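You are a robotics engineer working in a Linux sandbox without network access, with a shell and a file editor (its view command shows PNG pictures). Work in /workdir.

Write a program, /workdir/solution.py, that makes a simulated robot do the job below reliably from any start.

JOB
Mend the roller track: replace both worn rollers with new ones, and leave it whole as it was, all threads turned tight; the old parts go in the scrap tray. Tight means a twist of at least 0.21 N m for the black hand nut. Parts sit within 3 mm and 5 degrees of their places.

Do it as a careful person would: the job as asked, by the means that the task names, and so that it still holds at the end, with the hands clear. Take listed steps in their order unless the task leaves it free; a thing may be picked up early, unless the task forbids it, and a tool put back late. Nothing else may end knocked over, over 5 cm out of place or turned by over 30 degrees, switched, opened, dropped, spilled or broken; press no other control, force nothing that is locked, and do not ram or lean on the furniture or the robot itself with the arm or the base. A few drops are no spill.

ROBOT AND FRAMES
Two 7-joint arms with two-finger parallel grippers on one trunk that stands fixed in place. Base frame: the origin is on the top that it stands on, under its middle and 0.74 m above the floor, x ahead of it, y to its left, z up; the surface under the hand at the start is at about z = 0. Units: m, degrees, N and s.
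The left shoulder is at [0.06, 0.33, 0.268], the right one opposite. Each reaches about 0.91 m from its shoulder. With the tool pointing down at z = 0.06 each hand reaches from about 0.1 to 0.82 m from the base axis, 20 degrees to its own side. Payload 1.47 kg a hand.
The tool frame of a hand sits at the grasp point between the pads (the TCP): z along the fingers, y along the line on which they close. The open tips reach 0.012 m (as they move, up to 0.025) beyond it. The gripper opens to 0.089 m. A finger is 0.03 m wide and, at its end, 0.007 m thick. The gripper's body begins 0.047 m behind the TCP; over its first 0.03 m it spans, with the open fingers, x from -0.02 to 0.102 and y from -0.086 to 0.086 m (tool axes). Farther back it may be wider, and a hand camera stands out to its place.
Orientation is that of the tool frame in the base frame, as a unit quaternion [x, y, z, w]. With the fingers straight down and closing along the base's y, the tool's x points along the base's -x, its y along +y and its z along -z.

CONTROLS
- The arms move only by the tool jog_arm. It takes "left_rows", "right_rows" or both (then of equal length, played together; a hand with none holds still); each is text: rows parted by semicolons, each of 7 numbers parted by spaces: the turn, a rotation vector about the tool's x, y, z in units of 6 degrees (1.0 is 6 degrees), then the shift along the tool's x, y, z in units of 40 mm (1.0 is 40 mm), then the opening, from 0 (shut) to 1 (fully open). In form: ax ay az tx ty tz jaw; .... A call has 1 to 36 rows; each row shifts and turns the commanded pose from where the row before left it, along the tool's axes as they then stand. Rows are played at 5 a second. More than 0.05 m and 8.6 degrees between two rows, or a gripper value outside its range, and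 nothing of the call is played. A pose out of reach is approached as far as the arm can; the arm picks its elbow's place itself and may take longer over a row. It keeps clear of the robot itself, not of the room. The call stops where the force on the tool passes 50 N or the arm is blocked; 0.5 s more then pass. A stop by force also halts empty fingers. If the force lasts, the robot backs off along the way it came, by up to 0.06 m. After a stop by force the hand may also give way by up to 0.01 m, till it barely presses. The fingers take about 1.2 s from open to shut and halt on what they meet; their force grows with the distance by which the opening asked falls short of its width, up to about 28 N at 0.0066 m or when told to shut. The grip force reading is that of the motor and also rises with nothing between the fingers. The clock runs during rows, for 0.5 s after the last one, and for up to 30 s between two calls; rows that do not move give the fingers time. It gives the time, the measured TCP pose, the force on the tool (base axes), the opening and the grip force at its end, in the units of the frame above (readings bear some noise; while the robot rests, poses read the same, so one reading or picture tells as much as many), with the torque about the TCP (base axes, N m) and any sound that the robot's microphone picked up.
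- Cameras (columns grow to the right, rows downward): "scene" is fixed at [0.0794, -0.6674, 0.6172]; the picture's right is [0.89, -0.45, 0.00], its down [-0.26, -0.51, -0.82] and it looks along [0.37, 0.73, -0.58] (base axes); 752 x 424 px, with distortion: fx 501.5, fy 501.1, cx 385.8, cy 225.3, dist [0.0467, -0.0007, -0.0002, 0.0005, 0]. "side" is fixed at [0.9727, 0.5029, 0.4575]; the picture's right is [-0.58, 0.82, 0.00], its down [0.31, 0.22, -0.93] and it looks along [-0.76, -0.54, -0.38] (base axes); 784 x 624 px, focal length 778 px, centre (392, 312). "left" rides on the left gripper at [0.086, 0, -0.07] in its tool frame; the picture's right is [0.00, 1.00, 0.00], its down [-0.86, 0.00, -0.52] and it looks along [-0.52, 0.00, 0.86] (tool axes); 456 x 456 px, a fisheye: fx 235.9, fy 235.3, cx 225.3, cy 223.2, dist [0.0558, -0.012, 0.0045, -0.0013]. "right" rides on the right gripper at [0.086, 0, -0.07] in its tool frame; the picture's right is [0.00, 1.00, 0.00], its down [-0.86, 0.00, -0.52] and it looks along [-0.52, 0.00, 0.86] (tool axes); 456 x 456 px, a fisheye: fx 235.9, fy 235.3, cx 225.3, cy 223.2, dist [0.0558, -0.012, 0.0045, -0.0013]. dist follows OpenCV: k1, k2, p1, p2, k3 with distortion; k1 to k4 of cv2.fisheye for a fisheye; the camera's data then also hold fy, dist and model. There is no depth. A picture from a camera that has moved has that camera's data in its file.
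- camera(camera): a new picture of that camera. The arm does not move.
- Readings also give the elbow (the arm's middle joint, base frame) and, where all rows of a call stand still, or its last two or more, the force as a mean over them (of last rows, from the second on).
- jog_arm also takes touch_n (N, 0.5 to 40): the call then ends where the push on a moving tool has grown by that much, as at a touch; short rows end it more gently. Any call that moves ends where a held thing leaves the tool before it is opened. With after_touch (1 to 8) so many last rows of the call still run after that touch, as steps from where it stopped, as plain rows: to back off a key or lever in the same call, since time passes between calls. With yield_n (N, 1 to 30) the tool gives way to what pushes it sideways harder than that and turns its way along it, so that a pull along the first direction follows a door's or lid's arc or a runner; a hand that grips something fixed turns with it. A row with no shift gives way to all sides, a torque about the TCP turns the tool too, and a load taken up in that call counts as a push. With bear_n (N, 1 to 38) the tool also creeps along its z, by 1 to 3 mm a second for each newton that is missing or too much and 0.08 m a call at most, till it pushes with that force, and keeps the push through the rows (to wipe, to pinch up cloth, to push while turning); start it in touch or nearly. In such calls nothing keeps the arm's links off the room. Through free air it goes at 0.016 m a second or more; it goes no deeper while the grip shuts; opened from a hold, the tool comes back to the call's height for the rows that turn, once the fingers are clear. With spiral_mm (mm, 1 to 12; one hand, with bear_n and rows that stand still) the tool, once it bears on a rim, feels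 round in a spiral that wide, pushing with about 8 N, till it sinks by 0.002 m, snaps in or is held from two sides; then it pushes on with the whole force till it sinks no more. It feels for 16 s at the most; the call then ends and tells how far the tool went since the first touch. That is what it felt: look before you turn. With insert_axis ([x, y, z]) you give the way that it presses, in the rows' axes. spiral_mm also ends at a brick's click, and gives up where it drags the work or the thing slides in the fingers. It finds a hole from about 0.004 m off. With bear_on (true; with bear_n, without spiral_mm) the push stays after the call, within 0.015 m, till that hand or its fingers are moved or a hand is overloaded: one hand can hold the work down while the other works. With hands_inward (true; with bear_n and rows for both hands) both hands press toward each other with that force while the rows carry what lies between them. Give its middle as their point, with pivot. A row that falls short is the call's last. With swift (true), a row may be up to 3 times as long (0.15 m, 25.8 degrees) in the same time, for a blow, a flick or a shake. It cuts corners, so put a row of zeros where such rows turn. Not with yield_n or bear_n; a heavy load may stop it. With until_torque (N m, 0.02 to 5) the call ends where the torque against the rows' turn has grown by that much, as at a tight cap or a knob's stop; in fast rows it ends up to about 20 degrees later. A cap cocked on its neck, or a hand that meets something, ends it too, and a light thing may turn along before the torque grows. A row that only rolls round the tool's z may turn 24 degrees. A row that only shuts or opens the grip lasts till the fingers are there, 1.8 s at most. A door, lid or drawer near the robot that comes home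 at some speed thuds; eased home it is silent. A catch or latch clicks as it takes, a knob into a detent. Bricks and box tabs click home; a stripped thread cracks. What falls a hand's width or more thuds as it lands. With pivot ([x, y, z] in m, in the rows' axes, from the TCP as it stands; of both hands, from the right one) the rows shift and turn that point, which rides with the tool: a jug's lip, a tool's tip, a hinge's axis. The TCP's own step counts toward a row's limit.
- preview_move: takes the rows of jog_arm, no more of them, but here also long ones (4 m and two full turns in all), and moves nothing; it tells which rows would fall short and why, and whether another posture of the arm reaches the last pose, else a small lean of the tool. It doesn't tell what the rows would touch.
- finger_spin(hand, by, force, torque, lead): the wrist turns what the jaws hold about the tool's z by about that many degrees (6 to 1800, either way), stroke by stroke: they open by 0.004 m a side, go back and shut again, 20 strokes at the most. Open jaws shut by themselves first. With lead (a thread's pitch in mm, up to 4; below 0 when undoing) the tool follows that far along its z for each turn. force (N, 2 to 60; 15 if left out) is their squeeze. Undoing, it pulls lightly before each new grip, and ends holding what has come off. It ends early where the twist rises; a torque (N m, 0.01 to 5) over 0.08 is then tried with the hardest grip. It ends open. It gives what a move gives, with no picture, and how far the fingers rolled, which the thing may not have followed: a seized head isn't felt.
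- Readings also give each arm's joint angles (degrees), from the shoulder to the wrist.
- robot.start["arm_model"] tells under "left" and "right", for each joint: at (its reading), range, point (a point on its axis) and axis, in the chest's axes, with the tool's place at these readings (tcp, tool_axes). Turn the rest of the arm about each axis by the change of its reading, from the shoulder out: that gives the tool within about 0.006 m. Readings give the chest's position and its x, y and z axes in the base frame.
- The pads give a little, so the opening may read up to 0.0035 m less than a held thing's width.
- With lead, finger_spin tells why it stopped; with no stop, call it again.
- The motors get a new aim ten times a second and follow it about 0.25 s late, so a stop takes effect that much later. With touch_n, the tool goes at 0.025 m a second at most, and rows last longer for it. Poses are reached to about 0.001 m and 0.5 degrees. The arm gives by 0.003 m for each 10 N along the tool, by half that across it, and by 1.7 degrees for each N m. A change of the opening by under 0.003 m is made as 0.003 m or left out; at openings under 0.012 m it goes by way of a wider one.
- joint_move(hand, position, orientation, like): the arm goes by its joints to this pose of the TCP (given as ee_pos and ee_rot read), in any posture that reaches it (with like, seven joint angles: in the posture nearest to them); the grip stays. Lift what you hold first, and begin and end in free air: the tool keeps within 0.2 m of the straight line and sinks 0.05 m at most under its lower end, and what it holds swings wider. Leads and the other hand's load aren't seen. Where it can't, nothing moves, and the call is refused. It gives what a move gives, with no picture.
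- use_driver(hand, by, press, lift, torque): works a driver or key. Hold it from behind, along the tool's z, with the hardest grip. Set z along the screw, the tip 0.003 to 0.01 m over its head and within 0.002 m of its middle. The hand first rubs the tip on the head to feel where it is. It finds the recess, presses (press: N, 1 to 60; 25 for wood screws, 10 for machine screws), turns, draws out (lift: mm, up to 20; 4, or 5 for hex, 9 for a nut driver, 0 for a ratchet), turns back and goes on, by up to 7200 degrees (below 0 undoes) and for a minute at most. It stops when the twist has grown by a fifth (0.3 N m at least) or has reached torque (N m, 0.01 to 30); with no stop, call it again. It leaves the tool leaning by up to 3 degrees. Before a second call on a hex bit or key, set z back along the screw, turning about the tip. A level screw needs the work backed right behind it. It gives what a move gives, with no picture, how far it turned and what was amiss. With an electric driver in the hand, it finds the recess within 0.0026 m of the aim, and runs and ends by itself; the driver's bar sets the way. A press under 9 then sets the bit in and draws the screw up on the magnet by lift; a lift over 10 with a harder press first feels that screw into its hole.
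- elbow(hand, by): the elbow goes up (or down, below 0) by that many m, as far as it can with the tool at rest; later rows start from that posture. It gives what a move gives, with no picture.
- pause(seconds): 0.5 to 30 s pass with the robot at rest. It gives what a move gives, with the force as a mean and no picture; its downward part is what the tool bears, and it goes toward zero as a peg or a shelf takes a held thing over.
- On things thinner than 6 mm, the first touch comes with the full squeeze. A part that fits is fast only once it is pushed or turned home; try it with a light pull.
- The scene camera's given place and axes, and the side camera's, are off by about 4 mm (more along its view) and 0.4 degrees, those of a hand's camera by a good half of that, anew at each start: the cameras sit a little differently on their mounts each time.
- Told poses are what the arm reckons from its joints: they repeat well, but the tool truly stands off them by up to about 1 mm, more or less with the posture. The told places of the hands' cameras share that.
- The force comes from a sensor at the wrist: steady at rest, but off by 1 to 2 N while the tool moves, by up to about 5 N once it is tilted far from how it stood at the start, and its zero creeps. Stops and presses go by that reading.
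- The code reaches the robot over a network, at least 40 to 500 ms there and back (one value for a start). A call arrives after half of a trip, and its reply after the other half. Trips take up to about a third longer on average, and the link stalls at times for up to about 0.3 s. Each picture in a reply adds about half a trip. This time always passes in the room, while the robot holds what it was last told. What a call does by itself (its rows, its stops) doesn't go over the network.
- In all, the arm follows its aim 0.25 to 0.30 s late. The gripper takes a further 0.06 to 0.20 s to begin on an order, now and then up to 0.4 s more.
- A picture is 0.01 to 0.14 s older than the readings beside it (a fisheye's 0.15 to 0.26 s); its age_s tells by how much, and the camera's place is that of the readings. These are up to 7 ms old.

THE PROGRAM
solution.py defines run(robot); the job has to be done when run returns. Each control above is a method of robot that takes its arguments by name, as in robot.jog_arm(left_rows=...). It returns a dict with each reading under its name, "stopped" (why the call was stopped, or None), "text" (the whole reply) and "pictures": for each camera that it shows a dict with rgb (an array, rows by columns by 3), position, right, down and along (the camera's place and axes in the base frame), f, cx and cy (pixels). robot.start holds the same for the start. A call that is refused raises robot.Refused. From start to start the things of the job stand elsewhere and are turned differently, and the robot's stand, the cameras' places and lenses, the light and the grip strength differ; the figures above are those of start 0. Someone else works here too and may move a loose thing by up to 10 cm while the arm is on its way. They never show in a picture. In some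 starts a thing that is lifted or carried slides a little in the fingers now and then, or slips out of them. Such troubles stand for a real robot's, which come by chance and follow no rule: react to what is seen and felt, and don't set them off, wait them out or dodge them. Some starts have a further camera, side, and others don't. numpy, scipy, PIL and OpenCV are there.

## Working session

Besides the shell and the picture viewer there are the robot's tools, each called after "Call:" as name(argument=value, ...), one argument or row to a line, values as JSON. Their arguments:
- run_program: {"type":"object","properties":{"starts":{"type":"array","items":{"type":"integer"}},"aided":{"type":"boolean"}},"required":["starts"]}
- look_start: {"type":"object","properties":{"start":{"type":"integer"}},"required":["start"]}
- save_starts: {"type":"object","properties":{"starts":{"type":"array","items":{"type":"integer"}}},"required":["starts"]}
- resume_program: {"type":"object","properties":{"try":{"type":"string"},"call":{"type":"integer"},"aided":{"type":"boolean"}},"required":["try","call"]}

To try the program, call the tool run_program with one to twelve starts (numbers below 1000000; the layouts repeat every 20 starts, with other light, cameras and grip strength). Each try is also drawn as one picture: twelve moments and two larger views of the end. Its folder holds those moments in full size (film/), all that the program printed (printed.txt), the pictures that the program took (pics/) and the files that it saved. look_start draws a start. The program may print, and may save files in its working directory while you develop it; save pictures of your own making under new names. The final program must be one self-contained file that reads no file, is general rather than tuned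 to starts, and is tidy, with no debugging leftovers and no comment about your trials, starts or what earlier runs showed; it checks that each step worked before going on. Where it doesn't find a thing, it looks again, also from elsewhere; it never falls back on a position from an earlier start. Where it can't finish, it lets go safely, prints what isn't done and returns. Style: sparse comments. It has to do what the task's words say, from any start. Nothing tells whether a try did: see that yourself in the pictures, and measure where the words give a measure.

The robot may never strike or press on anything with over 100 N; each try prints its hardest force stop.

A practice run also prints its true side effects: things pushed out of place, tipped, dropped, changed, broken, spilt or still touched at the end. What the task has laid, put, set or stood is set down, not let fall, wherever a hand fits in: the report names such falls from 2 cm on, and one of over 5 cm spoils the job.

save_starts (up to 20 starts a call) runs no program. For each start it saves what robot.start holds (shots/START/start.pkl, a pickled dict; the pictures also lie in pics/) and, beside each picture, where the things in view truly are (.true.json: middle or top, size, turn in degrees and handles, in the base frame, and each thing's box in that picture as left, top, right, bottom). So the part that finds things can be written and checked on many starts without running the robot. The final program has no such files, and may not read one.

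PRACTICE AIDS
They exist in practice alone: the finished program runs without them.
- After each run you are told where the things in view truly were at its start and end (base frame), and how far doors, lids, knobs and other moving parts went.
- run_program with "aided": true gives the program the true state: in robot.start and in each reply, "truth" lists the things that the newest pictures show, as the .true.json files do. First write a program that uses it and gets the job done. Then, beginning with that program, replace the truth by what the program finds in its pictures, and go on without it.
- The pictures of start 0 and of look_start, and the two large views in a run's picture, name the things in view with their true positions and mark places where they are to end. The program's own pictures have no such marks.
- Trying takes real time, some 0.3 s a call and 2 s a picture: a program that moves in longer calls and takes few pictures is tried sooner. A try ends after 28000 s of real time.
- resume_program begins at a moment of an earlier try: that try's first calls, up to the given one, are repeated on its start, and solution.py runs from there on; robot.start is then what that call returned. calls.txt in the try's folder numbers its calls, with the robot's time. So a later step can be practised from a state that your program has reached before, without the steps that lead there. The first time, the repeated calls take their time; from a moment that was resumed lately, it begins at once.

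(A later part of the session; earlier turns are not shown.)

```bash
cd /workdir; cat src/d_job.py
```

```text
# ---------------------------------------------------------------- the job

class Part:
    def __init__(self, kind, name):
        self.kind, self.name = kind, name
        self.pose = self.seat = self.spot = self.grip = None
        self.astray = False
        self.blocked = 0


class Job:
    def __init__(self, robot):
        self.robot = robot
        self.table = Table()
        self.left, self.right = Hand(robot, "left", self.table), Hand(robot, "right", self.table)
        self.track = self.tray = self.cradle = None
        self.attempt = 0
        self.nuts = [Part(NUT, "near nut"), Part(NUT, "far nut")]
        self.bridge = Part(BRIDGE, "bridge")
        self.rails = [Part(RAIL, "near rail"), Part(RAIL, "far rail")]
        self.worn = [Part(WORN, "first worn roller"), Part(WORN, "second worn roller")]
        self.spares = [Part(ROLLER, "first new roller"), Part(ROLLER, "second new roller")]
        self.sound = [Part(ROLLER, "sound roller") for _ in range(4)]
        self.covers = self.nuts + [self.bridge] + self.rails
        self.parts = self.covers + self.worn + self.spares + self.sound
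        self.steps = [
            ("find the track, the tray and the new rollers", self.survey),
            *[(f"take off the {part.name}", self.take_off, part) for part in self.covers],
            ("find the worn rollers", self.find_worn),
            *[(f"scrap the {part.name}", self.scrap, part) for part in self.worn],
            *[(f"fit the {part.name}", self.fit, part) for part in self.spares + self.rails[::-1] + [self.bridge]],
            *[(f"tighten the {part.name}", self.tighten, part) for part in self.nuts],
            ("check the finished track", self.inspect),
        ]

    def mend(self):
        """Work through the steps; one that fails is begun anew with empty hands."""
        while self.steps and self.attempt < ATTEMPTS:
            name, action, *arguments = self.steps[0]
            try:
                action(*arguments)
                self.steps.pop(0)
                self.attempt = 0
            except (Trouble, self.robot.Refused) as trouble:
                print(f"While trying to {name}: {trouble}")
                note("TROUBLE", name, trouble)
                self.attempt += 1
                for hand in (self.left, self.right):
                    self.empty(hand)

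    def empty(self, hand):
        """Lay down what the hand holds, open it and lift it clear."""
        hand.aim = hand.pose
        actions = [lambda: hand.load and self.park(hand, hand.load),
                   lambda: hand.load and self.drop_off(hand, hand.load),
                   lambda: hand.jaw == 0 and hand.release(),
                   lambda: hand.rise(CARRY_Z, 0.015)]
        for action in actions:
            try:
                action()
            except (Trouble, self.robot.Refused) as trouble:
                print(f"While clearing the {hand.side} hand: {trouble}")
                hand.aim = hand.pose

    def use(self, hand):
        (self.right if hand is self.left else self.left).rest()
        hand.lift_elbow()
        return hand

    # ---- looking round

    def survey(self):
        left, right = self.left, self.right
        views = [left.view(self.robot.start), right.view(self.robot.start)] if self.attempt == 0 else []
        ahead = (0.45, 0.36, 0.54)[self.attempt % 3]
        for hand, y in ((right, -0.3), (left, 0.55), (left, 0.3), (left, 0.05)):
            if hand is left:
                right.rest()
            hand.jaw = FULL_OPENING
            hand.travel(flat(ahead, y, HIGH_Z, 0 if self.attempt < 3 else 45 * hand.sign))
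            hand.lift_elbow()
            views.append(hand.look())
        for view in views:
            self.table.add(view)
        self.find_track(views[-2:], (0.38, 0.1), 0.4)
        self.measure_track()
        self.find_tray([views[-4], views[-1]])
        self.find_spares(views[-3:-1])
        self.table.chart_airway(self.track, self.low_things())
        seats = [self.track @ shift(side * STUD_X, 0, NUT.seat_z) for side in (-1, 1)]
        seats += [self.track @ shift(z=BRIDGE.seat_z)] + [rail_seat(self.track, side) for side in (-1, 1)]
        for part, seat in zip(self.covers, seats):
            part.pose, part.seat, part.spot = seat, seat, None
        for part in self.rails + [self.bridge] + self.nuts:
            part.spot = self.table.spot(self.left, part.kind.size, part.seat, self.track, self.low_things())
            note("spot", part.name, part.spot)

    def find_track(self, views, centre, half):
        found = [bar for view in views for bar in
                 find_bars(view, "white", RAIL.size, RAIL.seat_z + RAIL.top, centre, half, (-STUD_X, STUD_X), 0.5)[:1]]
        note("track", found)
        if not found:
            raise Trouble("the track is not in sight")
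        _, x, y, yaw = max(found)
        self.track = flat(x, y, 0, wrap(yaw - 90, 180))

    def measure_track(self):
        views = []
        for y, z, heading in ((0, 0.24, 0), (0.03, 0.17, 90), (0, 0.155, 0), (-0.03, 0.17, -90)):
            self.left.travel(self.track @ flat(0, y, z, heading))
            views.append(self.left.look())
            self.table.add(views[-1])
            if len(views) == 1:
                self.find_track(views, self.track[:2, 3], 0.22)
        mount, track, support = calibrate(views, self.track)
        note("calibrated", mount, track, support)
        if support < 0.5:
            raise Trouble("the track cannot be measured")
        self.left.mount, self.track = mount, track

    def find_tray(self, views):
        found = [bar for view in views for bar in find_bars(view, "red", TRAY_SIZE, 0.02, (0.38, -0.2), 0.35)]
        note("trays", found)
        if not found:
            raise Trouble("the scrap tray is not in sight")
        _, x, y, yaw = max(found)
        self.tray = flat(x, y, TRAY_RIM, wrap(yaw, 180))

    def find_spares(self, views):
        poses = []
        found = [bar for view in views for bar in
                 find_bars(view, "orange", ROLLER.size, CRADLE_Z, (0.38, 0.38), 0.31, least=0.65)]
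        note("spares", found)
        for _, x, y, yaw in sorted(found, reverse=True):
            pose = flat(x, y, CRADLE_Z, wrap(yaw, 180))
            if not within(pose, self.track, TRACK_SIZE, 0.015) and all(apart(pose, other) > 0.03 for other in poses):
                poses.append(pose)
        if len(poses) < 2:
            raise Trouble("the new rollers are not in sight")
        self.spares[0].pose, self.spares[1].pose = poses[:2]
        self.cradle = flat(*(poses[0][:3, 3] + poses[1][:3, 3]) / 2, yaw_of(poses[0]))

    def low_things(self):
        things = [(self.tray, TRAY_SIZE), (self.cradle, CRADLE_SIZE)]
        for part in self.parts:
            if part.spot is not None:
                things += [(part.spot, part.kind.size), (part.spot, (0.04, 0.09))]
        return things

    def view_slots(self):
        """A view of the track, and which of its slots hold an orange roller."""
        hand = self.use(self.left)
        hand.jaw = FULL_OPENING
        outlooks = flat(-0.05, 0, 0.19, 0), flat(0, 0.05, 0.2, -90), flat(-0.03, 0, 0.24, 0)
        hand.travel(self.track @ outlooks[self.attempt % 3])
        view = hand.look()
        shares = [view.share("orange", self.track @ shift(0, y, 0.052), (0.07, 0.012)) for y in SLOTS_Y]
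        note("orange", shares)
        return view, np.array(shares) > 0.25

    def measure_tray(self, view):
        """Tells whether the tray was found."""
        guesses = [self.tray] + [flat(x, y, TRAY_RIM, yaw) for _, x, y, yaw in
                                 find_bars(view, "red", TRAY_SIZE, 0.02, self.tray[:2, 3], 0.25, least=0.3)[:1]]
        fits = [refine([view], TRAY, guess @ turn(z=quarter), [0.02, 0.02, 0.001, 0, 0, 10], (20, 12, 6, 3))
                for guess in guesses for quarter in (0, 90)]
        pose, support = max(fits, key=lambda fit: fit[1])
        note("tray", pose, [fit[1] for fit in fits])
        if support > 0.65:
            self.tray = flat(*pose[:2, 3], TRAY_RIM, wrap(yaw_of(pose), 180))
        return support > 0.65

    def tray_views(self, hand):
        for back, height in ((0.02, CARRY_Z), (0.0, 0.2), (0.02, CARRY_Z), (0.04, 0.26)):
            outlook = self.tray @ shift(-back)
            hand.travel(at_height(outlook, min(height, hand.ceiling(outlook))))
            view = hand.look()
            if self.measure_tray(view):
                yield view

    def count_scrap(self, hand):
        """How many rollers lie in the tray; each hides about a tenth of its floor."""
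        hand.jaw = FULL_OPENING
        for view in self.tray_views(hand):
            note("floor", view.share("red", at_height(self.tray, 0.018), (0.175, 0.135)))
            return round((1 - view.share("red", at_height(self.tray, 0.018), (0.175, 0.135))) / 0.105)
        raise Trouble("the scrap tray is not in sight")

    def plausible(self, hand, part, pose):
        """Whether a stray part may lie in that pose and be picked up there."""
        on_track = 0.05 if part.kind in RAILS else 0.02
        lowest = on_track if within(pose, self.track, TRACK_SIZE, -0.02) else -0.02
        highest = 0.115 if within(pose, self.track, TRACK_SIZE, 0.02) else 0.045
        taken = [(self.tray, TRAY_SIZE)]
        taken += [(other.pose, other.kind.size) for other in self.parts
                  if other is not part and other.kind.colour == part.kind.colour and other.pose is not None]
        return (hand.strain(pose) < 1.25 and self.table.at(self.table.airway, pose[:3, 3]) > 0.04
                and lowest < pose[2, 3] - part.kind.bottom < highest
                and not any(within(pose, *thing, 0.005) for thing in taken))

    def sightings(self, hand, part):
        """How the part may lie: as it last did, then as seen from above that place and from all round."""
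        kind, last = UPRIGHT.get(part.kind, part.kind), part.pose
        if not part.astray:
            yield part.kind, last, []
        reach = (0.42, 0.3, 0.54)[self.attempt % 3]
        round_about = [hand.base @ turn(z=hand.sign * angle) @ shift(reach, 0, HIGH_Z) for angle in range(-60, 81, 28)]
        round_about = [pose for pose in round_about if self.table.at(self.table.airway, pose[:3, 3]) > 0.03]
        overhead = flat(*last[:2, 3], min(0.22, hand.ceiling(last)), yaw_of(hand.pose))
        for outlook in [overhead] + sorted(round_about, key=lambda pose: apart(pose, last)):
            hand.jaw = FULL_OPENING
            hand.travel(outlook)
            view, fits = hand.look(), []
            least_score, least_support = (0.3, 0.7) if kind is NUT else (0.4, 0.45)
            for z in {round(height, 2) for height in (last[2, 3], kind.bottom, kind.seat_z)}:
                bars = find_bars(view, kind.colour, kind.size, z + kind.top, outlook[:2, 3], 0.31, least=least_score)
                for score, x, y, yaw in bars[:8]:
                    yaw = hand.azimuth(shift(x, y)) if kind is NUT else yaw_of(last) + wrap(yaw - yaw_of(last), 180)
                    lying, pose, support = refine_stray([view], kind, flat(x, y, z, yaw))
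                    if support > least_support and self.plausible(hand, part, pose):
                        note("candidate", lying.size, score, flat(x, y, z, yaw), pose, support)
                        fits.append((support + 0.5 * score - 0.5 * apart(pose, last), lying, pose))
            if fits:
                _, lying, pose = max(fits, key=lambda fit: fit[0])
                yield lying, pose, [view]

    def hemmed_by(self, part, pose):
        """The side of a thing that is too near for the hand to get at a part on the table, or None."""
        things = [(self.track, TRACK_SIZE)]
        if part.blocked:
            things += [(self.cradle, CRADLE_SIZE), (self.tray, TRAY_SIZE)]
        gap, side = min((nearest_side(pose, *thing) for thing in things), key=lambda near: near[0])
        return side if pose[2, 3] < 0.021 and -0.012 < gap < 0.05 else None

    def hover(self, part, pose):
        return shift(z=0.045 if self.hemmed_by(part, pose) is None else 0.08)

    def measure(self, hand, part):
        """Bring the open hand just above a part, and measure the part from there."""
        for kind, pose, views in self.sightings(hand, part):
            for _ in range(4):
                hand.jaw = kind.size[1] + 0.018
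                above = self.hover(part, pose) @ self.grasp(hand, kind, pose, part.blocked)
                hand.travel(at_height(above, max(above[2, 3], CARRY_Z)) if views else above)
                if views and hand.lower(above, 0.003, 4.0):
                    hand.rise(hand.z + 0.01)
                view, guess = hand.look(), pose
                if views:
                    kind, pose, support = refine_stray(views + [view], kind, guess)
                else:
                    pose, support = refine([view], kind, guess, kind.lying)
                note("locate", part.name, kind.size, guess, pose, support)
                if support < (0.55 if views and kind not in NUTS else 0.7):
                    break
                if views and not self.plausible(hand, part, pose):
                    break
                if norm(pose[:3, 3] - guess[:3, 3]) < 0.006 and abs(wrap(yaw_of(pose) - yaw_of(guess))) < 20:
                    part.blocked *= apart(pose, part.pose) < 0.02
                    part.kind, part.pose = orient_nut(view, kind, pose) if views and kind in NUTS else (kind, pose)
                    part.astray = False
                    return
        raise Trouble(f"the {part.name} is not found")

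    def locate(self, hand, part):
        self.measure(hand, part)
        for _ in range(3):
            side = self.hemmed_by(part, part.pose)
            if side is None or not self.draw_out(hand, part, side):
                return
            self.measure(hand, part)

    # ---- handling

    def draw_out(self, hand, part, side):
        """Draw a part away from that side under the shut fingertips; tells whether it could be tried."""
        length = 0.065 - apply(inv(side), part.pose[:3, 3])[0]
        crowded = self.table.under(self.low_things(), part.kind.size[1] / 2) | (self.table.airway < 0.035)
        for slant in (0, 1, -1):
            away = shift(*side[:3, :2] @ (length, slant * length))
            goal = away @ part.pose
            if hand.strain(goal) < 0.92 and not self.table.at(crowded, apply(goal, spine(part.kind.size))).any():
                break
        else:
            return False
        note("draw out", part.name, part.pose, goal)
        x, y, z = apply(part.pose, (0.035 if part.kind is BRIDGE else 0, 0, 0))
        press = flat(x, y, z + part.kind.bottom + tip_reach(0), yaw_of(side))
        if abs(hand.wrist(press)) > 160 or self.table.at(self.table.airway, apply(away @ press, (0.1, 0, 0))) < 0.02:
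            press = press @ turn(z=180)
        hand.jaw = 0.0
        hand.travel(at_height(press, 0.11))
        touched = hand.lower(shift(z=-0.01) @ press) and hand.z < press[2, 3] + 0.01
        if touched:
            hand.jog(hand.path(hand.aim, away @ hand.aim, 0.004), bear_n=6)
            part.pose, part.astray = goal, True
        hand.rise(CARRY_Z, 0.015)
        return touched

    def grasp(self, hand, kind, pose, blocked):
        """Where to grip: at the middle, or further along where that is blocked or out of reach."""
        middle = flat(*pose[:3, 3], yaw_of(pose))
        if kind not in NUTS:
            middle = middle @ turn(y=lean_of(pose)[1])
        slack = np.clip(kind.size[0] / 2 - 0.022, 0, 0.05)
        wanted = slack * (0, 1, -1)[blocked % 3]
        along = min(np.linspace(-slack, slack, 21), key=lambda x: abs(x - wanted)
                    + 5 * max(0, abs(apart(middle @ shift(x), hand.base) - 0.44) - 0.25))
        return middle @ shift(along, 0, kind.grip_z)

    def close_on(self, hand, part, grasp):
        kind = part.kind
        hand.jaw = kind.size[1] + (0.009 if part.blocked else 0.018)
        hand.travel(self.hover(part, part.pose) @ grasp)
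        touched = hand.lower(grasp, 0.0025, 4.0)
        if hand.z > grasp[2, 3] + 0.005:
            part.blocked += 1
            if kind.round:
                part.pose = flat(*part.pose[:3, 3], hand.azimuth(grasp) + wrap(hand.wrist(grasp) + 50, 180))
            raise Trouble(f"the fingers do not get down to the {part.name}")
        if touched:
            hand.rise(hand.z + 0.0025)
        hand.grip(0.0)
        if abs(hand.width - kind.size[1]) > 0.003:
            raise Trouble(f"the fingers missed the {part.name}")
        held = as_six(inv(hand.pose) @ part.pose)
        part.grip = shift(held[0], 0, held[2])
        if kind in (*RAILS, BRIDGE) and refine([hand.look()], kind, hand.pose @ part.grip, kind.lying)[1] < 0.68:
            raise Trouble(f"the {part.name} is not where it was gripped")

    def unscrew(self, hand, nut):
        if nut.pose[2, 3] > NUT.seat_z + 0.005:
            hand.spin(360, lead=THREAD_PITCH_MM, torque=0.08)
        for _ in range(5):
            hand.spin(-1800, lead=-THREAD_PITCH_MM, torque=0.8)
            if hand.jaw == 0 or hand.stopped:
                break
        if hand.jaw != 0:
            nut.astray = True
            raise Trouble(f"the {nut.name} has not come off")

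    def lift(self, hand, part):
        """Grip a part that has been located and lift it out of its place."""
        self.close_on(hand, part, self.grasp(hand, part.kind, part.pose, part.blocked))
        if part.kind in NUTS and apart(part.pose, part.seat) < 0.005:
            self.unscrew(hand, part)
        hand.load, part.blocked = part, 0
        hand.rise(hand.z + 0.05, 0.008)

    def in_hand(self, hand, part):
        """Measure how the part hangs in the fingers, in which it may have slid down."""
        kind = part.kind
        if kind is WORN:
            return
        view, held = hand.look(), hand.pose @ part.grip
        pose, support = refine([view], kind, held, kind.held)
        if support < 0.65:
            fits = [refine([view], kind, held @ shift(z=-0.006) @ turn(y=pitch), kind.held) for pitch in (0, -7, 7)]
            pose, support = max(fits + [(pose, support + 0.1)], key=lambda fit: fit[1])
        slide = as_six(inv(held) @ pose)
        note("in hand", part.name, part.grip, inv(hand.pose) @ pose, support)
        if not kind.round and slide[2] > -0.0015 and abs(slide[4]) < 1.2:
            pose, support = refine([view], kind, held, np.multiply(kind.held, (1, 1, 0, 0, 0, 1)))
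            note("   level", inv(hand.pose) @ pose, support)
        if support > 0.45:
            part.grip = inv(hand.pose) @ pose

    def let_go(self, hand, part, place):
        hand.release()
        part.pose = place
        hand.move(hand.aim @ shift(z=0.04), 0.03)

    def touch_down(self, hand, part, place):
        """Lower the held part to that pose; tells whether it came to rest there."""
        target = place @ inv(part.grip)
        touched = hand.lower(shift(z=0.01) @ target, 0.005) or hand.lower(shift(z=-0.008) @ target)
        note("down", part.name, inv(target) @ hand.pose)
        return touched and hand.z - target[2, 3] < 0.008

    def park(self, hand, part):
        """Lay the held part on a free spot of the table."""
        for _ in range(3):
            if part.spot is None:
                part.spot = self.table.spot(hand, part.kind.size, hand.pose, self.track, self.low_things())
            place = at_height(part.spot, part.kind.bottom)
            hand.travel(shift(z=0.045) @ place @ inv(part.grip))
            self.in_hand(hand, part)
            if self.touch_down(hand, part, place):
                self.let_go(hand, part, place)
                return
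            self.table.bare &= ~self.table.under([(part.spot, part.kind.size)])
            part.spot = None
        raise Trouble(f"the {part.name} does not come to rest on the table")

    def drop_off(self, hand, part):
        """Lower the held part onto whatever is under it."""
        hand.lower(at_height(hand.aim, 0.015), 0.003)
        part.astray = True
        self.let_go(hand, part, flat(*(hand.pose @ part.grip)[:3, 3], yaw_of(hand.pose)))

    def tip_over(self, hand, part):
        """Take a part that lies wrong to a roomy spot and give it a quarter turn toward upright."""
        if part.kind in NUTS:
            room, grasp, lean = (0.38, 0.08), turn(y=27) @ shift(-0.003, 0, 0.024), turn(y=-53)
        else:
            room, grasp, lean = (0.34, 0.12), shift(z=0.028), turn(x=-57)
        part.spot = None
        part.spot = self.table.spot(hand, room, part.pose, self.track, self.low_things(), lean[:3, 2] * 0.25)
        self.lift(hand, part)
        self.park(hand, part)
        self.locate(hand, part)
        middle = flat(*part.pose[:3, 3], yaw_of(part.pose))
        self.close_on(hand, part, middle @ grasp)
        hand.load = part
        hand.rise(hand.z + 0.04, 0.008)
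        hand.move(at_height(middle, 0.05) @ lean @ inv(part.grip))
        self.drop_off(hand, part)
        self.locate(hand, part)

    def locate_upright(self, hand, part):
        self.locate(hand, part)
        for _ in range(3):
            if part.kind in UPRIGHT:
                self.tip_over(hand, part)
        if part.kind in UPRIGHT:
            raise Trouble(f"the {part.name} is not upright")

    def insert(self, hand, part, seat, depth):
        """Lower the held part into its seat, feeling for the holes where it catches."""
        for _ in range(2):
            hand.travel(shift(z=depth + 0.015) @ seat @ inv(part.grip))
            self.in_hand(hand, part)
            target = seat @ inv(part.grip)
            hand.settle(shift(z=depth + 0.003) @ target)
            for push in range(4):
                if push:
                    hand.jog([hand.aim] * 3, bear_n=8, spiral_mm=3)
                hand.lower(at_height(hand.aim, target[2, 3] - 0.004) if push else shift(z=-0.004) @ target)
                note("insert", part.name, push, inv(target) @ hand.pose)
                if hand.z - target[2, 3] < (0.004 if push else 0.0025):
                    return
            hand.rise(target[2, 3] + depth + 0.015, 0.008)
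        raise Trouble(f"the {part.name} does not go into its seat")

    def check_seat(self, hand, part):
        pose, support = refine([hand.look()], part.kind, part.seat, part.kind.seated)
        ends = [(side * part.kind.size[0] / 2, 0, 0) for side in (-1, 1)]
        note("seated", part.name, inv(part.seat) @ pose, support)
        part.astray = support < 0.55 or norm(apply(pose, ends) - apply(part.seat, ends), axis=1).max() > 0.003
        if part.astray:
            raise Trouble(f"the {part.name} does not sit in its place")

    # ---- the steps

    def take_off(self, part):
        hand = self.use(self.left)
        self.locate(hand, part)
        if part.grip is None and apart(part.pose, part.seat) < 0.002:
            part.seat = part.pose
        self.lift(hand, part)
        self.park(hand, part)

    def find_worn(self):
        _, orange = self.view_slots()
        if orange.sum() != len(self.sound):
            raise Trouble("the worn rollers are not told from the sound ones")
        for part, y in zip(self.worn + self.sound, [*SLOTS_Y[~orange], *SLOTS_Y[orange]]):
            part.pose = part.seat = self.track @ shift(0, y, ROLLER.seat_z)
        for spare, worn in zip(self.spares, self.worn):
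            spare.seat = worn.seat

    def lay_in_tray(self, hand, worn):
        for view in self.tray_views(hand):
            lanes = [self.tray @ shift(0, y, TRAY_FLOOR + WORN.bottom - TRAY_RIM) for y in (-0.028, 0.028)]
            place, aimed = max(lanes, key=lambda lane: view.share("red", lane, (0.13, 0.05))), self.tray
            note("lanes", [view.share("red", lane, (0.13, 0.05)) for lane in lanes])
            hand.travel(shift(z=0.045) @ place @ inv(worn.grip))
            resting = self.touch_down(hand, worn, place)
            if resting and self.measure_tray(hand.look()) and apart(aimed, self.tray) < 0.015:
                self.let_go(hand, worn, place)
                return
        raise Trouble(f"the {worn.name} does not come to rest in the tray")

    def scrap(self, worn):
        def hand_for(*places):
            return self.use(min(self.left, self.right, key=lambda hand: max(0.8, *map(hand.strain, places))))

        if worn.astray and self.count_scrap(hand_for(self.tray)) > self.worn.index(worn):
            return
        hand = hand_for(self.tray, worn.pose)
        if self.attempt:
            self.locate(hand, worn)
        self.lift(hand, worn)
        self.lay_in_tray(hand, worn)
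        worn.astray = True
        if self.count_scrap(hand) <= self.worn.index(worn):
            raise Trouble(f"the {worn.name} is not seen in the tray")

    def fit(self, part):
        hand = self.use(self.left)
        self.locate_upright(hand, part)
        self.lift(hand, part)
        depth = SLOT_DEPTH if part.kind is ROLLER else STUD_TOP - part.kind.seat_z + part.kind.bottom
        self.insert(hand, part, part.seat, depth)
        self.let_go(hand, part, part.seat)
        self.check_seat(hand, part)
        part.spot = None

    def tighten(self, nut):
        hand = self.use(self.left)
        self.locate_upright(hand, nut)
        thread = shift(z=THREAD_LENGTH) @ nut.seat
        if apart(nut.pose, thread) < 0.003 and nut.pose[2, 3] < thread[2, 3] + 0.003 and not nut.blocked:
            thread = at_height(thread, nut.pose[2, 3])
            hand.travel(thread @ shift(z=NUT.grip_z + 0.03))
        else:
            self.lift(hand, nut)
            self.insert(hand, nut, thread, STUD_TOP - thread[2, 3] + NUT.bottom)
            hand.release()
        nut.pose, nut.astray, nut.blocked = nut.seat, True, 1
        hand.settle(thread @ shift(z=NUT.grip_z + 0.001))
        for _ in range(4):
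            hand.spin(1800, lead=THREAD_PITCH_MM, torque=TIGHT_NM)
            if hand.stopped:
                break
        hand.spin(90, torque=TIGHT_NM)
        if "torque asked" not in hand.stopped:
            raise Trouble(f"the {nut.name} has not become tight")
        hand.travel(at_height(nut.seat, CARRY_Z))
        self.check_seat(hand, nut)

    def inspect(self):
        view, orange = self.view_slots()
        supports = [refine([view], part.kind, part.seat, part.kind.seated, (3, 2))[1] for part in self.covers]
        note("inspect", supports)
        self.left.rest()
        if not orange.all() or min(supports) < 0.35:
            raise Trouble("the track does not look whole")


def run(robot):
    job = Job(robot)
    job.mend()
    if job.steps:
        print("Not done: " + "; ".join(step[0] for step in job.steps))
    else:
        print("The track is mended.")
```

```bash
cd /workdir; cat src/a_geom.py src/b_vision.py
```

```text
"""Mend the roller track.

The nuts, the bridge and the rails are taken off and laid on free spots of the table, the worn
rollers go to the scrap tray, the new ones into their slots, and the track is built up again.
Poses are 4 x 4 matrices in the base frame; lengths are in m and angles in degrees.
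"""
import math

import cv2
import numpy as np
from numpy.linalg import inv, norm
from scipy import ndimage
from scipy.optimize import least_squares
from scipy.spatial.transform import Rotation

# The track's frame: x along the rollers, y along the rails, origin on the table under its middle.
STUD_X = 0.059
PIN_Y = 0.104
SLOTS_Y = (np.arange(6) - 2.5) * 0.052
SLOT_DEPTH = 0.024
STUD_TOP = 0.099
TRACK_SIZE = (0.18, 0.32)
CRADLE_SIZE = (0.14, 0.11)
CRADLE_Z = 0.025
TRAY_SIZE = (0.19, 0.15)
TRAY_FLOOR = 0.004
TRAY_RIM = 0.035
THREAD_LENGTH = 0.0075
THREAD_PITCH_MM = 1.25
TIGHT_NM = 0.3

ATTEMPTS = 6
FULL_OPENING = 0.089
CARRY_Z = 0.155
HIGH_Z = 0.34
TABLE_RGB = np.array([90.0, 115.0, 148.0])
FINGERS = np.array([(0, y, 0) for y in (-0.025, 0.025)])
GRIPPER = np.array([(x, y, 0) for x in (0.0, 0.06) for y in (-0.035, 0.0, 0.035)])
FINGERS_DOWN = np.diag([1.0, -1.0, -1.0, 1.0])


class Trouble(Exception):
    """A step has not worked."""


def shift(x=0.0, y=0.0, z=0.0):
    pose = np.eye(4)
    pose[:3, 3] = x, y, z
    return pose


def turn(x=0.0, y=0.0, z=0.0):
    pose = np.eye(4)
    pose[:3, :3] = Rotation.from_rotvec([x, y, z], degrees=True).as_matrix()
    return pose


def flat(x, y, z, yaw):
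    return shift(x, y, z) @ turn(z=yaw)


def nudge(six):
    return shift(*six[:3]) @ turn(*six[3:6])


def as_six(pose):
    return np.r_[pose[:3, 3], Rotation.from_matrix(pose[:3, :3]).as_rotvec(degrees=True)]


def apply(pose, points):
    return np.asarray(points) @ pose[:3, :3].T + pose[:3, 3]


def wrap(angle, period=360.0):
    return (angle + period / 2) % period - period / 2


def yaw_of(pose):
    return math.degrees(math.atan2(pose[1, 0], pose[0, 0]))


def lean_of(pose):
    return as_six(turn(z=-yaw_of(pose)) @ pose)[3:]


def at_height(pose, z):
    return shift(z=z - pose[2, 3]) @ pose


def apart(a, b):
    return norm(a[:2, 3] - b[:2, 3])


def spine(size):
    return np.linspace((-0.5, 0, 0), (0.5, 0, 0), 15) * (size[0] - size[1])


def nearest_side(pose, frame, size):
    """The gap between a pose and a rectangle, and the frame of that side, with x leading outward."""
    sides = [frame @ turn(z=90 * i) @ shift(size[i % 2] / 2) for i in range(4)]
    return max(((apply(inv(side), pose[:3, 3])[0], side) for side in sides), key=lambda near: near[0])


def within(pose, frame, size, margin):
    return (np.abs(apply(inv(frame), pose[:3, 3]))[:2] < np.array(size) / 2 + margin).all()


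# ---------------------------------------------------------------- pictures

def tip_reach(opening):
    return np.interp(opening, [0.0, 0.02, 0.032, 0.045, 0.06, 0.089], [0.0244, 0.0254, 0.025, 0.0235, 0.0212, 0.0127])


def colour_masks(rgb):
    hue, sat, val = cv2.split(cv2.cvtColor(np.ascontiguousarray(rgb, np.float32), cv2.COLOR_RGB2HSV))
    hue = wrap(hue)
    return {
        "table": (hue > -165) & (hue < -128) & (sat > 0.22) & (val > 45),
        "white": (sat < 0.2) & (val > 140),
        "yellow": (hue > 41) & (hue < 66) & (sat > 0.42) & (val > 70),
        "orange": (hue > 10) & (hue < 29) & (sat > 0.58) & (val > 85),
        "brown": (hue > -5) & (hue < 27) & (sat > 0.14) & (sat < 0.52) & (val > 30) & (val < 170),
        "red": (hue > -20) & (hue < 9) & (sat > 0.32) & (val > 45),
        "black": (sat < 0.24) & (val < 95) | (val < 45),
    }


class View:
    """A white-balanced picture of a hand camera, with the pose and opening of that hand."""

    def __init__(self, picture, tool, opening, mount, gains):
        self.lens = picture["f"], picture["fy"], picture["cx"], picture["cy"], np.array(picture["dist"])
        self.told = shift(*picture["position"])
        axes = np.array([picture["right"], picture["down"], picture["along"]]).T
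        self.told[:3, :3] = Rotation.from_matrix(axes).as_matrix()
        self.camera = self.told @ mount
        self.tool, self.opening = tool, opening
        rgb = cv2.GaussianBlur(np.asarray(picture["rgb"], np.float32), (0, 0), 0.7)
        table = colour_masks(rgb * gains)["table"]
        self.gains = TABLE_RGB / np.median(rgb[table], axis=0) if table.mean() > 0.04 else gains
        self.rgb = (rgb * self.gains).astype(np.float32)

    def pixels(self, local):
        fx, fy, cx, cy, k = self.lens
        radius = np.hypot(local[..., 0], local[..., 1]) + 1e-12
        t = np.arctan2(radius, local[..., 2])
        scale = t * (1 + k[0] * t**2 + k[1] * t**4 + k[2] * t**6 + k[3] * t**8) / radius
        return np.stack([cx + fx * scale * local[..., 0], cy + fy * scale * local[..., 1]], -1)

    def project(self, points):
        return self.pixels(apply(inv(self.camera), points))

    def sees(self, points):
        """Which points lie in the picture and are not hidden by the gripper."""
        local = apply(inv(self.camera), points)
        uv = self.pixels(local)
        size = np.array(self.rgb.shape[1::-1])
        seen = (local[..., 2] > 0) & (uv > 3).all(-1) & (uv < size - 4).all(-1)
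        seen &= norm(uv - size / 2, axis=-1) < 0.57 * size[0]
        to_tool = inv(self.tool)
        eye = apply(to_tool, self.camera[:3, 3])
        ray = apply(to_tool, points) - eye
        run = np.minimum(ray[..., 0], -1e-9)
        seen &= eye[2] + ray[..., 2] * (0.037 - eye[0]) / run > -0.0492
        tip = tip_reach(self.opening)
        for x in (0.017, 0.006, -0.006, -0.017):
            t = (x - eye[0]) / run
            out = np.abs(eye[1] + t * ray[..., 1]) - self.opening / 2
            back = tip - (eye[2] + t * ray[..., 2])
            thick = np.interp(back, [0.0, 0.015, 0.035, 0.06], [0.009, 0.014, 0.024, 0.07])
            seen &= ~((t < 1) & (back > -0.002) & (out > -0.0015) & (out < thick))
        return seen

    def sample(self, uv, image=None):
        uv = uv.astype(np.float32)
        return cv2.remap(self.rgb if image is None else image, uv[..., 0], uv[..., 1], cv2.INTER_LINEAR)

    def colours_at(self, points):
        """Colour masks at a grid of points, and where they are valid."""
        seen = self.sees(points)
        masks = colour_masks(self.sample(self.project(points)))
        return {name: mask & seen for name, mask in masks.items()}, seen

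    def share(self, colour, pose, size):
        """How much of a flat patch shows that colour."""
        masks, seen = self.colours_at(apply(pose, grid((0, 0), 0.5, 0.05, 0.0) * (*size, 0)))
        return masks[colour].sum() / max(1, seen.sum())


def grid(centre, half, cell, z):
    steps = np.arange(-round(half / cell), round(half / cell) + 1) * cell
    x, y = np.meshgrid(centre[0] + steps, centre[1] + steps, indexing="ij")
    return np.stack([x, y, np.full_like(x, z)], -1)


def find_bars(view, colour, size, z, centre, half, offsets=(0.0,), least=0.55):
    """Coloured bars of that size at height z, best first, as (score, x, y, yaw)."""
    cell = 0.002 if half < 0.32 else 0.003
    points = grid(centre, half, cell, z)
    masks, seen = view.colours_at(points)
    mask = ndimage.binary_closing(masks[colour], iterations=3) if size[0] == size[1] else masks[colour]
    mask, seen = mask.astype(np.float32), seen.astype(np.float32)
    rim = 0.012
    local = grid((0, 0), math.hypot(size[0] / 2, size[1] / 2 + max(offsets)) + rim, cell, 0.0)
    best, best_yaw = np.zeros_like(mask), np.zeros_like(mask)
    step = 180 if size[0] == size[1] else min(6.0, 0.6 / size[0])
    for yaw in np.arange(0, 180, step):
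        along, across, _ = np.moveaxis(apply(turn(z=-yaw), local), -1, 0)
        if size[0] == size[1]:
            outside = np.hypot(along, across) - size[0] / 2
        else:
            across = np.min([np.abs(across - offset) for offset in offsets], axis=0)
            outside = np.maximum(np.abs(along) - size[0] / 2, across - size[1] / 2)
        shares = []
        for zone in (outside <= 0, (outside > 0.002) & (outside < rim)):
            kernel = (zone / zone.sum()).astype(np.float32)
            hit, valid = (cv2.filter2D(a, -1, kernel, borderType=cv2.BORDER_CONSTANT) for a in (mask, seen))
            shares.append(hit / np.maximum(valid, 0.75))
        score = shares[0] - shares[1]
        best_yaw[score > best] = yaw
        best = np.maximum(best, score)
    found = []
    while best.max() > least:
        i = np.unravel_index(best.argmax(), best.shape)
        found.append((best[i], *points[i][:2], best_yaw[i]))
        local = np.abs(apply(inv(flat(*points[i], best_yaw[i])), points))
        best[(local[..., 0] < size[0] * 0.7) & (local[..., 1] < size[1] * 0.9)] = 0
    return found


# An outline is a set of points on a part's edges, each with the direction that leads off the part.

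def segment(a, b, count, outward):
    t = (np.arange(count)[:, None] + 0.5) / count
    return np.hstack([np.array(a) * (1 - t) + np.array(b) * t, np.tile(outward, (count, 1))])


def ring(centre, radius, count, sign=1.0, axes=(0, 1)):
    angle = (np.arange(count) + 0.5) * 2 * np.pi / count
    radial = np.zeros((count, 3))
    radial[:, axes[0]], radial[:, axes[1]] = np.cos(angle), np.sin(angle)
    return np.hstack([centre + radial * radius, radial * sign])


def plate(length, width, z, holes=()):
    x, y = length / 2, width / 2
    pieces = [segment((-x + 0.003, s * y, z), (x - 0.003, s * y, z), 30, (0, s, 0)) for s in (-1, 1)]
    pieces += [segment((s * x, -y * 0.8, z), (s * x, y * 0.8, z), 8, (s, 0, 0)) for s in (-1, 1)]
    pieces += [ring((place, 0, z), bore / 2, 14, -1.0) for place, bore in holes]
    return np.vstack(pieces)


def drum(eye, axis, ends, radius):
    """The silhouette of a cylinder about one of the frame's axes."""
    across = [i for i in range(3) if i != axis]
    unit = np.eye(3)[axis]
    pieces = []
    for end, sign in zip(ends, (-1, 1)):
        circle = ring(unit * end, radius, 36, axes=across)
        to_eye = eye - circle[:, :3]
        side, face = (to_eye * circle[:, 3:]).sum(1) > 0, sign * to_eye[:, axis] > 0
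        circle[:, 3:] += sign * unit * np.where(side, 1.0, 0.0)[:, None]
        pieces.append(circle[side != face])
    distance = norm(eye[across])
    if distance > radius * 1.2:
        for sign in (-1, 1):
            angle = math.atan2(eye[across[1]], eye[across[0]]) + sign * math.acos(radius / distance)
            radial = np.zeros(3)
            radial[across] = math.cos(angle), math.sin(angle)
            count = int((ends[1] - ends[0]) / 0.004)
            pieces.append(segment(unit * ends[0] + radial * radius, unit * ends[1] + radial * radius, count, radial))
    return np.vstack(pieces)


def roller_outline(eye):
    """The axle hides the middle of the near end."""
    outline = drum(eye, 0, (-0.0473, 0.0473), 0.014)
    return outline[(np.abs(outline[:, 1]) > 0.006) | (outline[:, 0] * eye[0] < 0)]


class Kind:
    """What a sort of part looks like and how it is held. Its frame has x along it and z up."""

    def __init__(self, colour, tint, size, top, bottom, seat_z, grip_z, outline):
        self.colour, self.tint = colour, np.array(tint, np.float32)
        self.size, self.top, self.bottom = size, top, bottom
        self.seat_z, self.grip_z, self.outline = seat_z, grip_z, outline
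        self.round = size[0] == size[1]
        # How far its pose may be off (x, y, z, roll, pitch, yaw) in each situation.
        if self.round:
            self.lying = [0.01, 0.01, 0.0003, 0, 0, 0]
            self.fallen = [0.01, 0.01, 0.01, 3, 3, 0]
            self.held = [0.003, 0.0005, 0.005, 0, 5, 0]
            self.seated = [0.0005, 0.0005, 0.004, 0, 0, 0]
        else:
            self.lying = [0.01, 0.01, 0.001, 0.3, 0.3, 5]
            self.fallen = [0.01, 0.01, 0.01, 0, 6, 5]
            self.held = [0.01, 0.0007, 0.007, 0.3, 8, 0.7]
            self.seated = [0.005, 0.005, 0, 0, 0.5, 3]


RAIL = Kind("white", (0.1, 0.3, 0.6), (0.3, 0.018), 0.009, 0.009, 0.064, 0.0195,
            lambda eye: plate(0.3, 0.018, 0.009, [(-PIN_Y, 0.0068), (0.0, 0.0092), (PIN_Y, 0.0068)]))
RAIL_ON_SIDE = Kind("white", RAIL.tint, RAIL.size, 0.009, 0.009, RAIL.seat_z, RAIL.grip_z,
                    lambda eye: plate(0.3, 0.018, 0.009))
BRIDGE = Kind("yellow", (-0.5, 1.5, -1.0), (0.156, 0.032), 0.006, 0.006, 0.079, 0.0215,
              lambda eye: plate(0.156, 0.032, 0.006, [(-STUD_X, 0.0094), (STUD_X, 0.0094)]))
NUT = Kind("black", (-0.3, -0.4, -0.3), (0.032, 0.032), 0.009, 0.009, 0.094, 0.0195,
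           lambda eye: drum(eye, 2, (-0.004, 0.009), 0.0155))
UPTURNED_NUT = Kind("black", NUT.tint, NUT.size, 0.0065, 0.0065, NUT.seat_z, 0.021,
                    lambda eye: drum(eye, 2, (-0.0065, 0.0065), 0.0155))
NUT_ON_EDGE = Kind("black", NUT.tint, (0.013, 0.032), 0.0, 0.0153, NUT.seat_z, 0.015,
                   lambda eye: drum(eye, 0, (-0.0065, 0.0065), 0.0155))
ROLLER = Kind("orange", (1.0, -1.0, 0.0), (0.094, 0.028), 0.0, 0.014, 0.046, 0.013, roller_outline)
ROLLER.held = [0.0003, 0.0007, 0.005, 0, 4, 0.7]
WORN = Kind("brown", (1.0, 0.0, -1.0), (0.094, 0.028), 0.0, 0.014, 0.046, 0.013, roller_outline)
TRAY = Kind("red", (1.0, -1.0, 0.0), TRAY_SIZE, 0.0, TRAY_RIM, TRAY_RIM, 0.0,
            lambda eye: plate(*TRAY_SIZE, 0.0))
RAILS = (RAIL, RAIL_ON_SIDE)
NUTS = (NUT, UPTURNED_NUT, NUT_ON_EDGE)
UPRIGHT = {RAIL_ON_SIDE: RAIL, UPTURNED_NUT: NUT, NUT_ON_EDGE: NUT}


def match_edges(view, kind, to_camera, reach):
    """For each visible outline point, the nearby pixel where the part's tint falls off most."""
    outline = kind.outline(inv(to_camera)[:3, 3])
    outline = outline[view.sees(apply(view.camera @ to_camera, outline[:, :3]))]
    if not len(outline):
        return np.zeros((0, 3)), np.zeros((0, 2)), np.zeros((0, 2)), 0
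    points = outline[:, :3]
    uv = view.pixels(apply(to_camera, points))
    normal = view.pixels(apply(to_camera, points + 2e-4 * outline[:, 3:])) - uv
    normal /= norm(normal, axis=1, keepdims=True) + 1e-12
    steps = np.arange(-reach - 1, reach + 1.01, 0.5)
    profile = view.sample(uv[:, None] + steps[None, :, None] * normal[:, None], view.rgb @ kind.tint)
    fall, steps = profile[:, :-4] - profile[:, 4:], steps[2:-2]
    top = (fall * np.exp(-0.5 * (steps / reach) ** 2)).argmax(1)
    rows = np.arange(len(points))
    for _ in range(2):
        top = np.clip(top, 1, len(steps) - 2)
        top += np.stack([fall[rows, top + d] for d in (-1, 0, 1)]).argmax(0) - 1
    inner = np.clip(top, 1, len(steps) - 2)
    before, peak, after = (fall[rows, inner + d] for d in (-1, 0, 1))
    offset = steps[inner] + 0.25 * (after - before) / np.maximum(2 * peak - before - after, 1e-3)
    good = (top == inner) & (peak > 7)
    return points[good], (uv + offset[:, None] * normal)[good], normal[good], len(points)


def fit_edges(sights, spread, reaches):
    """Fit parameters, about 0 with that spread, to (view, kind, parameters -> pose in camera) sights.

    Returns them with the share of the visible outline that found an edge.
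    """
    spread = np.r_[spread, 0.3]
    free = spread > 0
    values = np.zeros(len(spread))

    def misses(scaled):
        values[free] = scaled * spread[free]
        return np.concatenate([((view.pixels(apply(pose(values), points)) - uv) * normal).sum(1) + values[-1]
                               for (view, _, pose), (points, uv, normal, _) in zip(sights, matches)])

    def residuals(scaled):
        miss = misses(scaled)
        return np.r_[np.sign(miss) * soft * np.sqrt(np.log1p((miss / soft) ** 2)), scaled * 0.7]

    scaled = np.zeros(free.sum())
    for reach in reaches:
        matches = [match_edges(view, kind, pose(values), reach) for view, kind, pose in sights]
        soft = max(0.5, reach / 3)
        scaled = least_squares(residuals, scaled, method="lm", max_nfev=12 * (len(scaled) + 1)).x
        miss = misses(scaled)
    return values[:-1], (np.abs(miss) < 1.0).sum() / max(30, sum(match[3] for match in matches))


def refine(views, kind, guess, spread, reaches=(8, 5, 3, 2)):
    """The part's pose, and how well its outline fits there."""
    sights = [(view, kind, lambda v, start=inv(view.camera) @ guess: start @ nudge(v)) for view in views]
    values, support = fit_edges(sights, spread, reaches)
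    return guess @ nudge(values), support


def refine_stray(views, kind, guess):
    """As refine, for a part that may have fallen over; the kind comes first and tells how it lies."""
    trials = [(kind, guess)]
    if kind in RAILS:
        trials = [(RAIL, guess), (RAIL_ON_SIDE, guess)]
    elif kind in NUTS:
        level = flat(*guess[:3, 3], yaw_of(guess))
        trials = [(NUT, level)] + [(NUT_ON_EDGE, level @ turn(z=yaw)) for yaw in range(-60, 91, 30)]
    fits = [(k, *refine(views, k, pose, k.fallen, (14, 8, 5, 3, 2))) for k, pose in trials]
    return max(fits, key=lambda fit: fit[2] + {NUT: 0.05, RAIL: 0.18}.get(fit[0], 0) - 0.01 * norm(lean_of(fit[1])))


def orient_nut(view, kind, pose):
    """The bright boss marks the underside. A nut on edge gets the x axis that leads away from it."""
    face = pose @ (shift(z=0.009) if kind.round else shift(0.0065) @ turn(y=90))
    boss, knob = (np.median(view.sample(view.project(apply(face, ring((0, 0, z), radius, 24)[None, :, :3]))).max(-1))
                  for z, radius in ((0.003, 0.0065), (0.0, 0.012)))
    note("boss", boss, knob)
    if boss < 1.4 * knob + 5:
        return kind, pose
    return (UPTURNED_NUT, pose @ shift(z=0.0025)) if kind.round else (kind, pose @ turn(z=180))


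def rail_seat(track, side):
    return track @ flat(side * STUD_X, 0, RAIL.seat_z, -90)


def calibrate(views, track):
    """The camera's true mounting and the track's pose, from several views of the rails."""
    def sight(view, side):
        return view, RAIL, lambda v: inv(view.told @ nudge(v)) @ rail_seat(track @ flat(*v[6:10]), side)

    sights = [sight(view, side) for view in views for side in (-1, 1)]
    spread = [0.003] * 3 + [0.4] * 3 + [0.01, 0.01, 0.0002, 2.0]
    values, support = fit_edges(sights, spread, (12, 8, 4, 2, 2))
    return nudge(values), track @ flat(*values[6:10]), support
```

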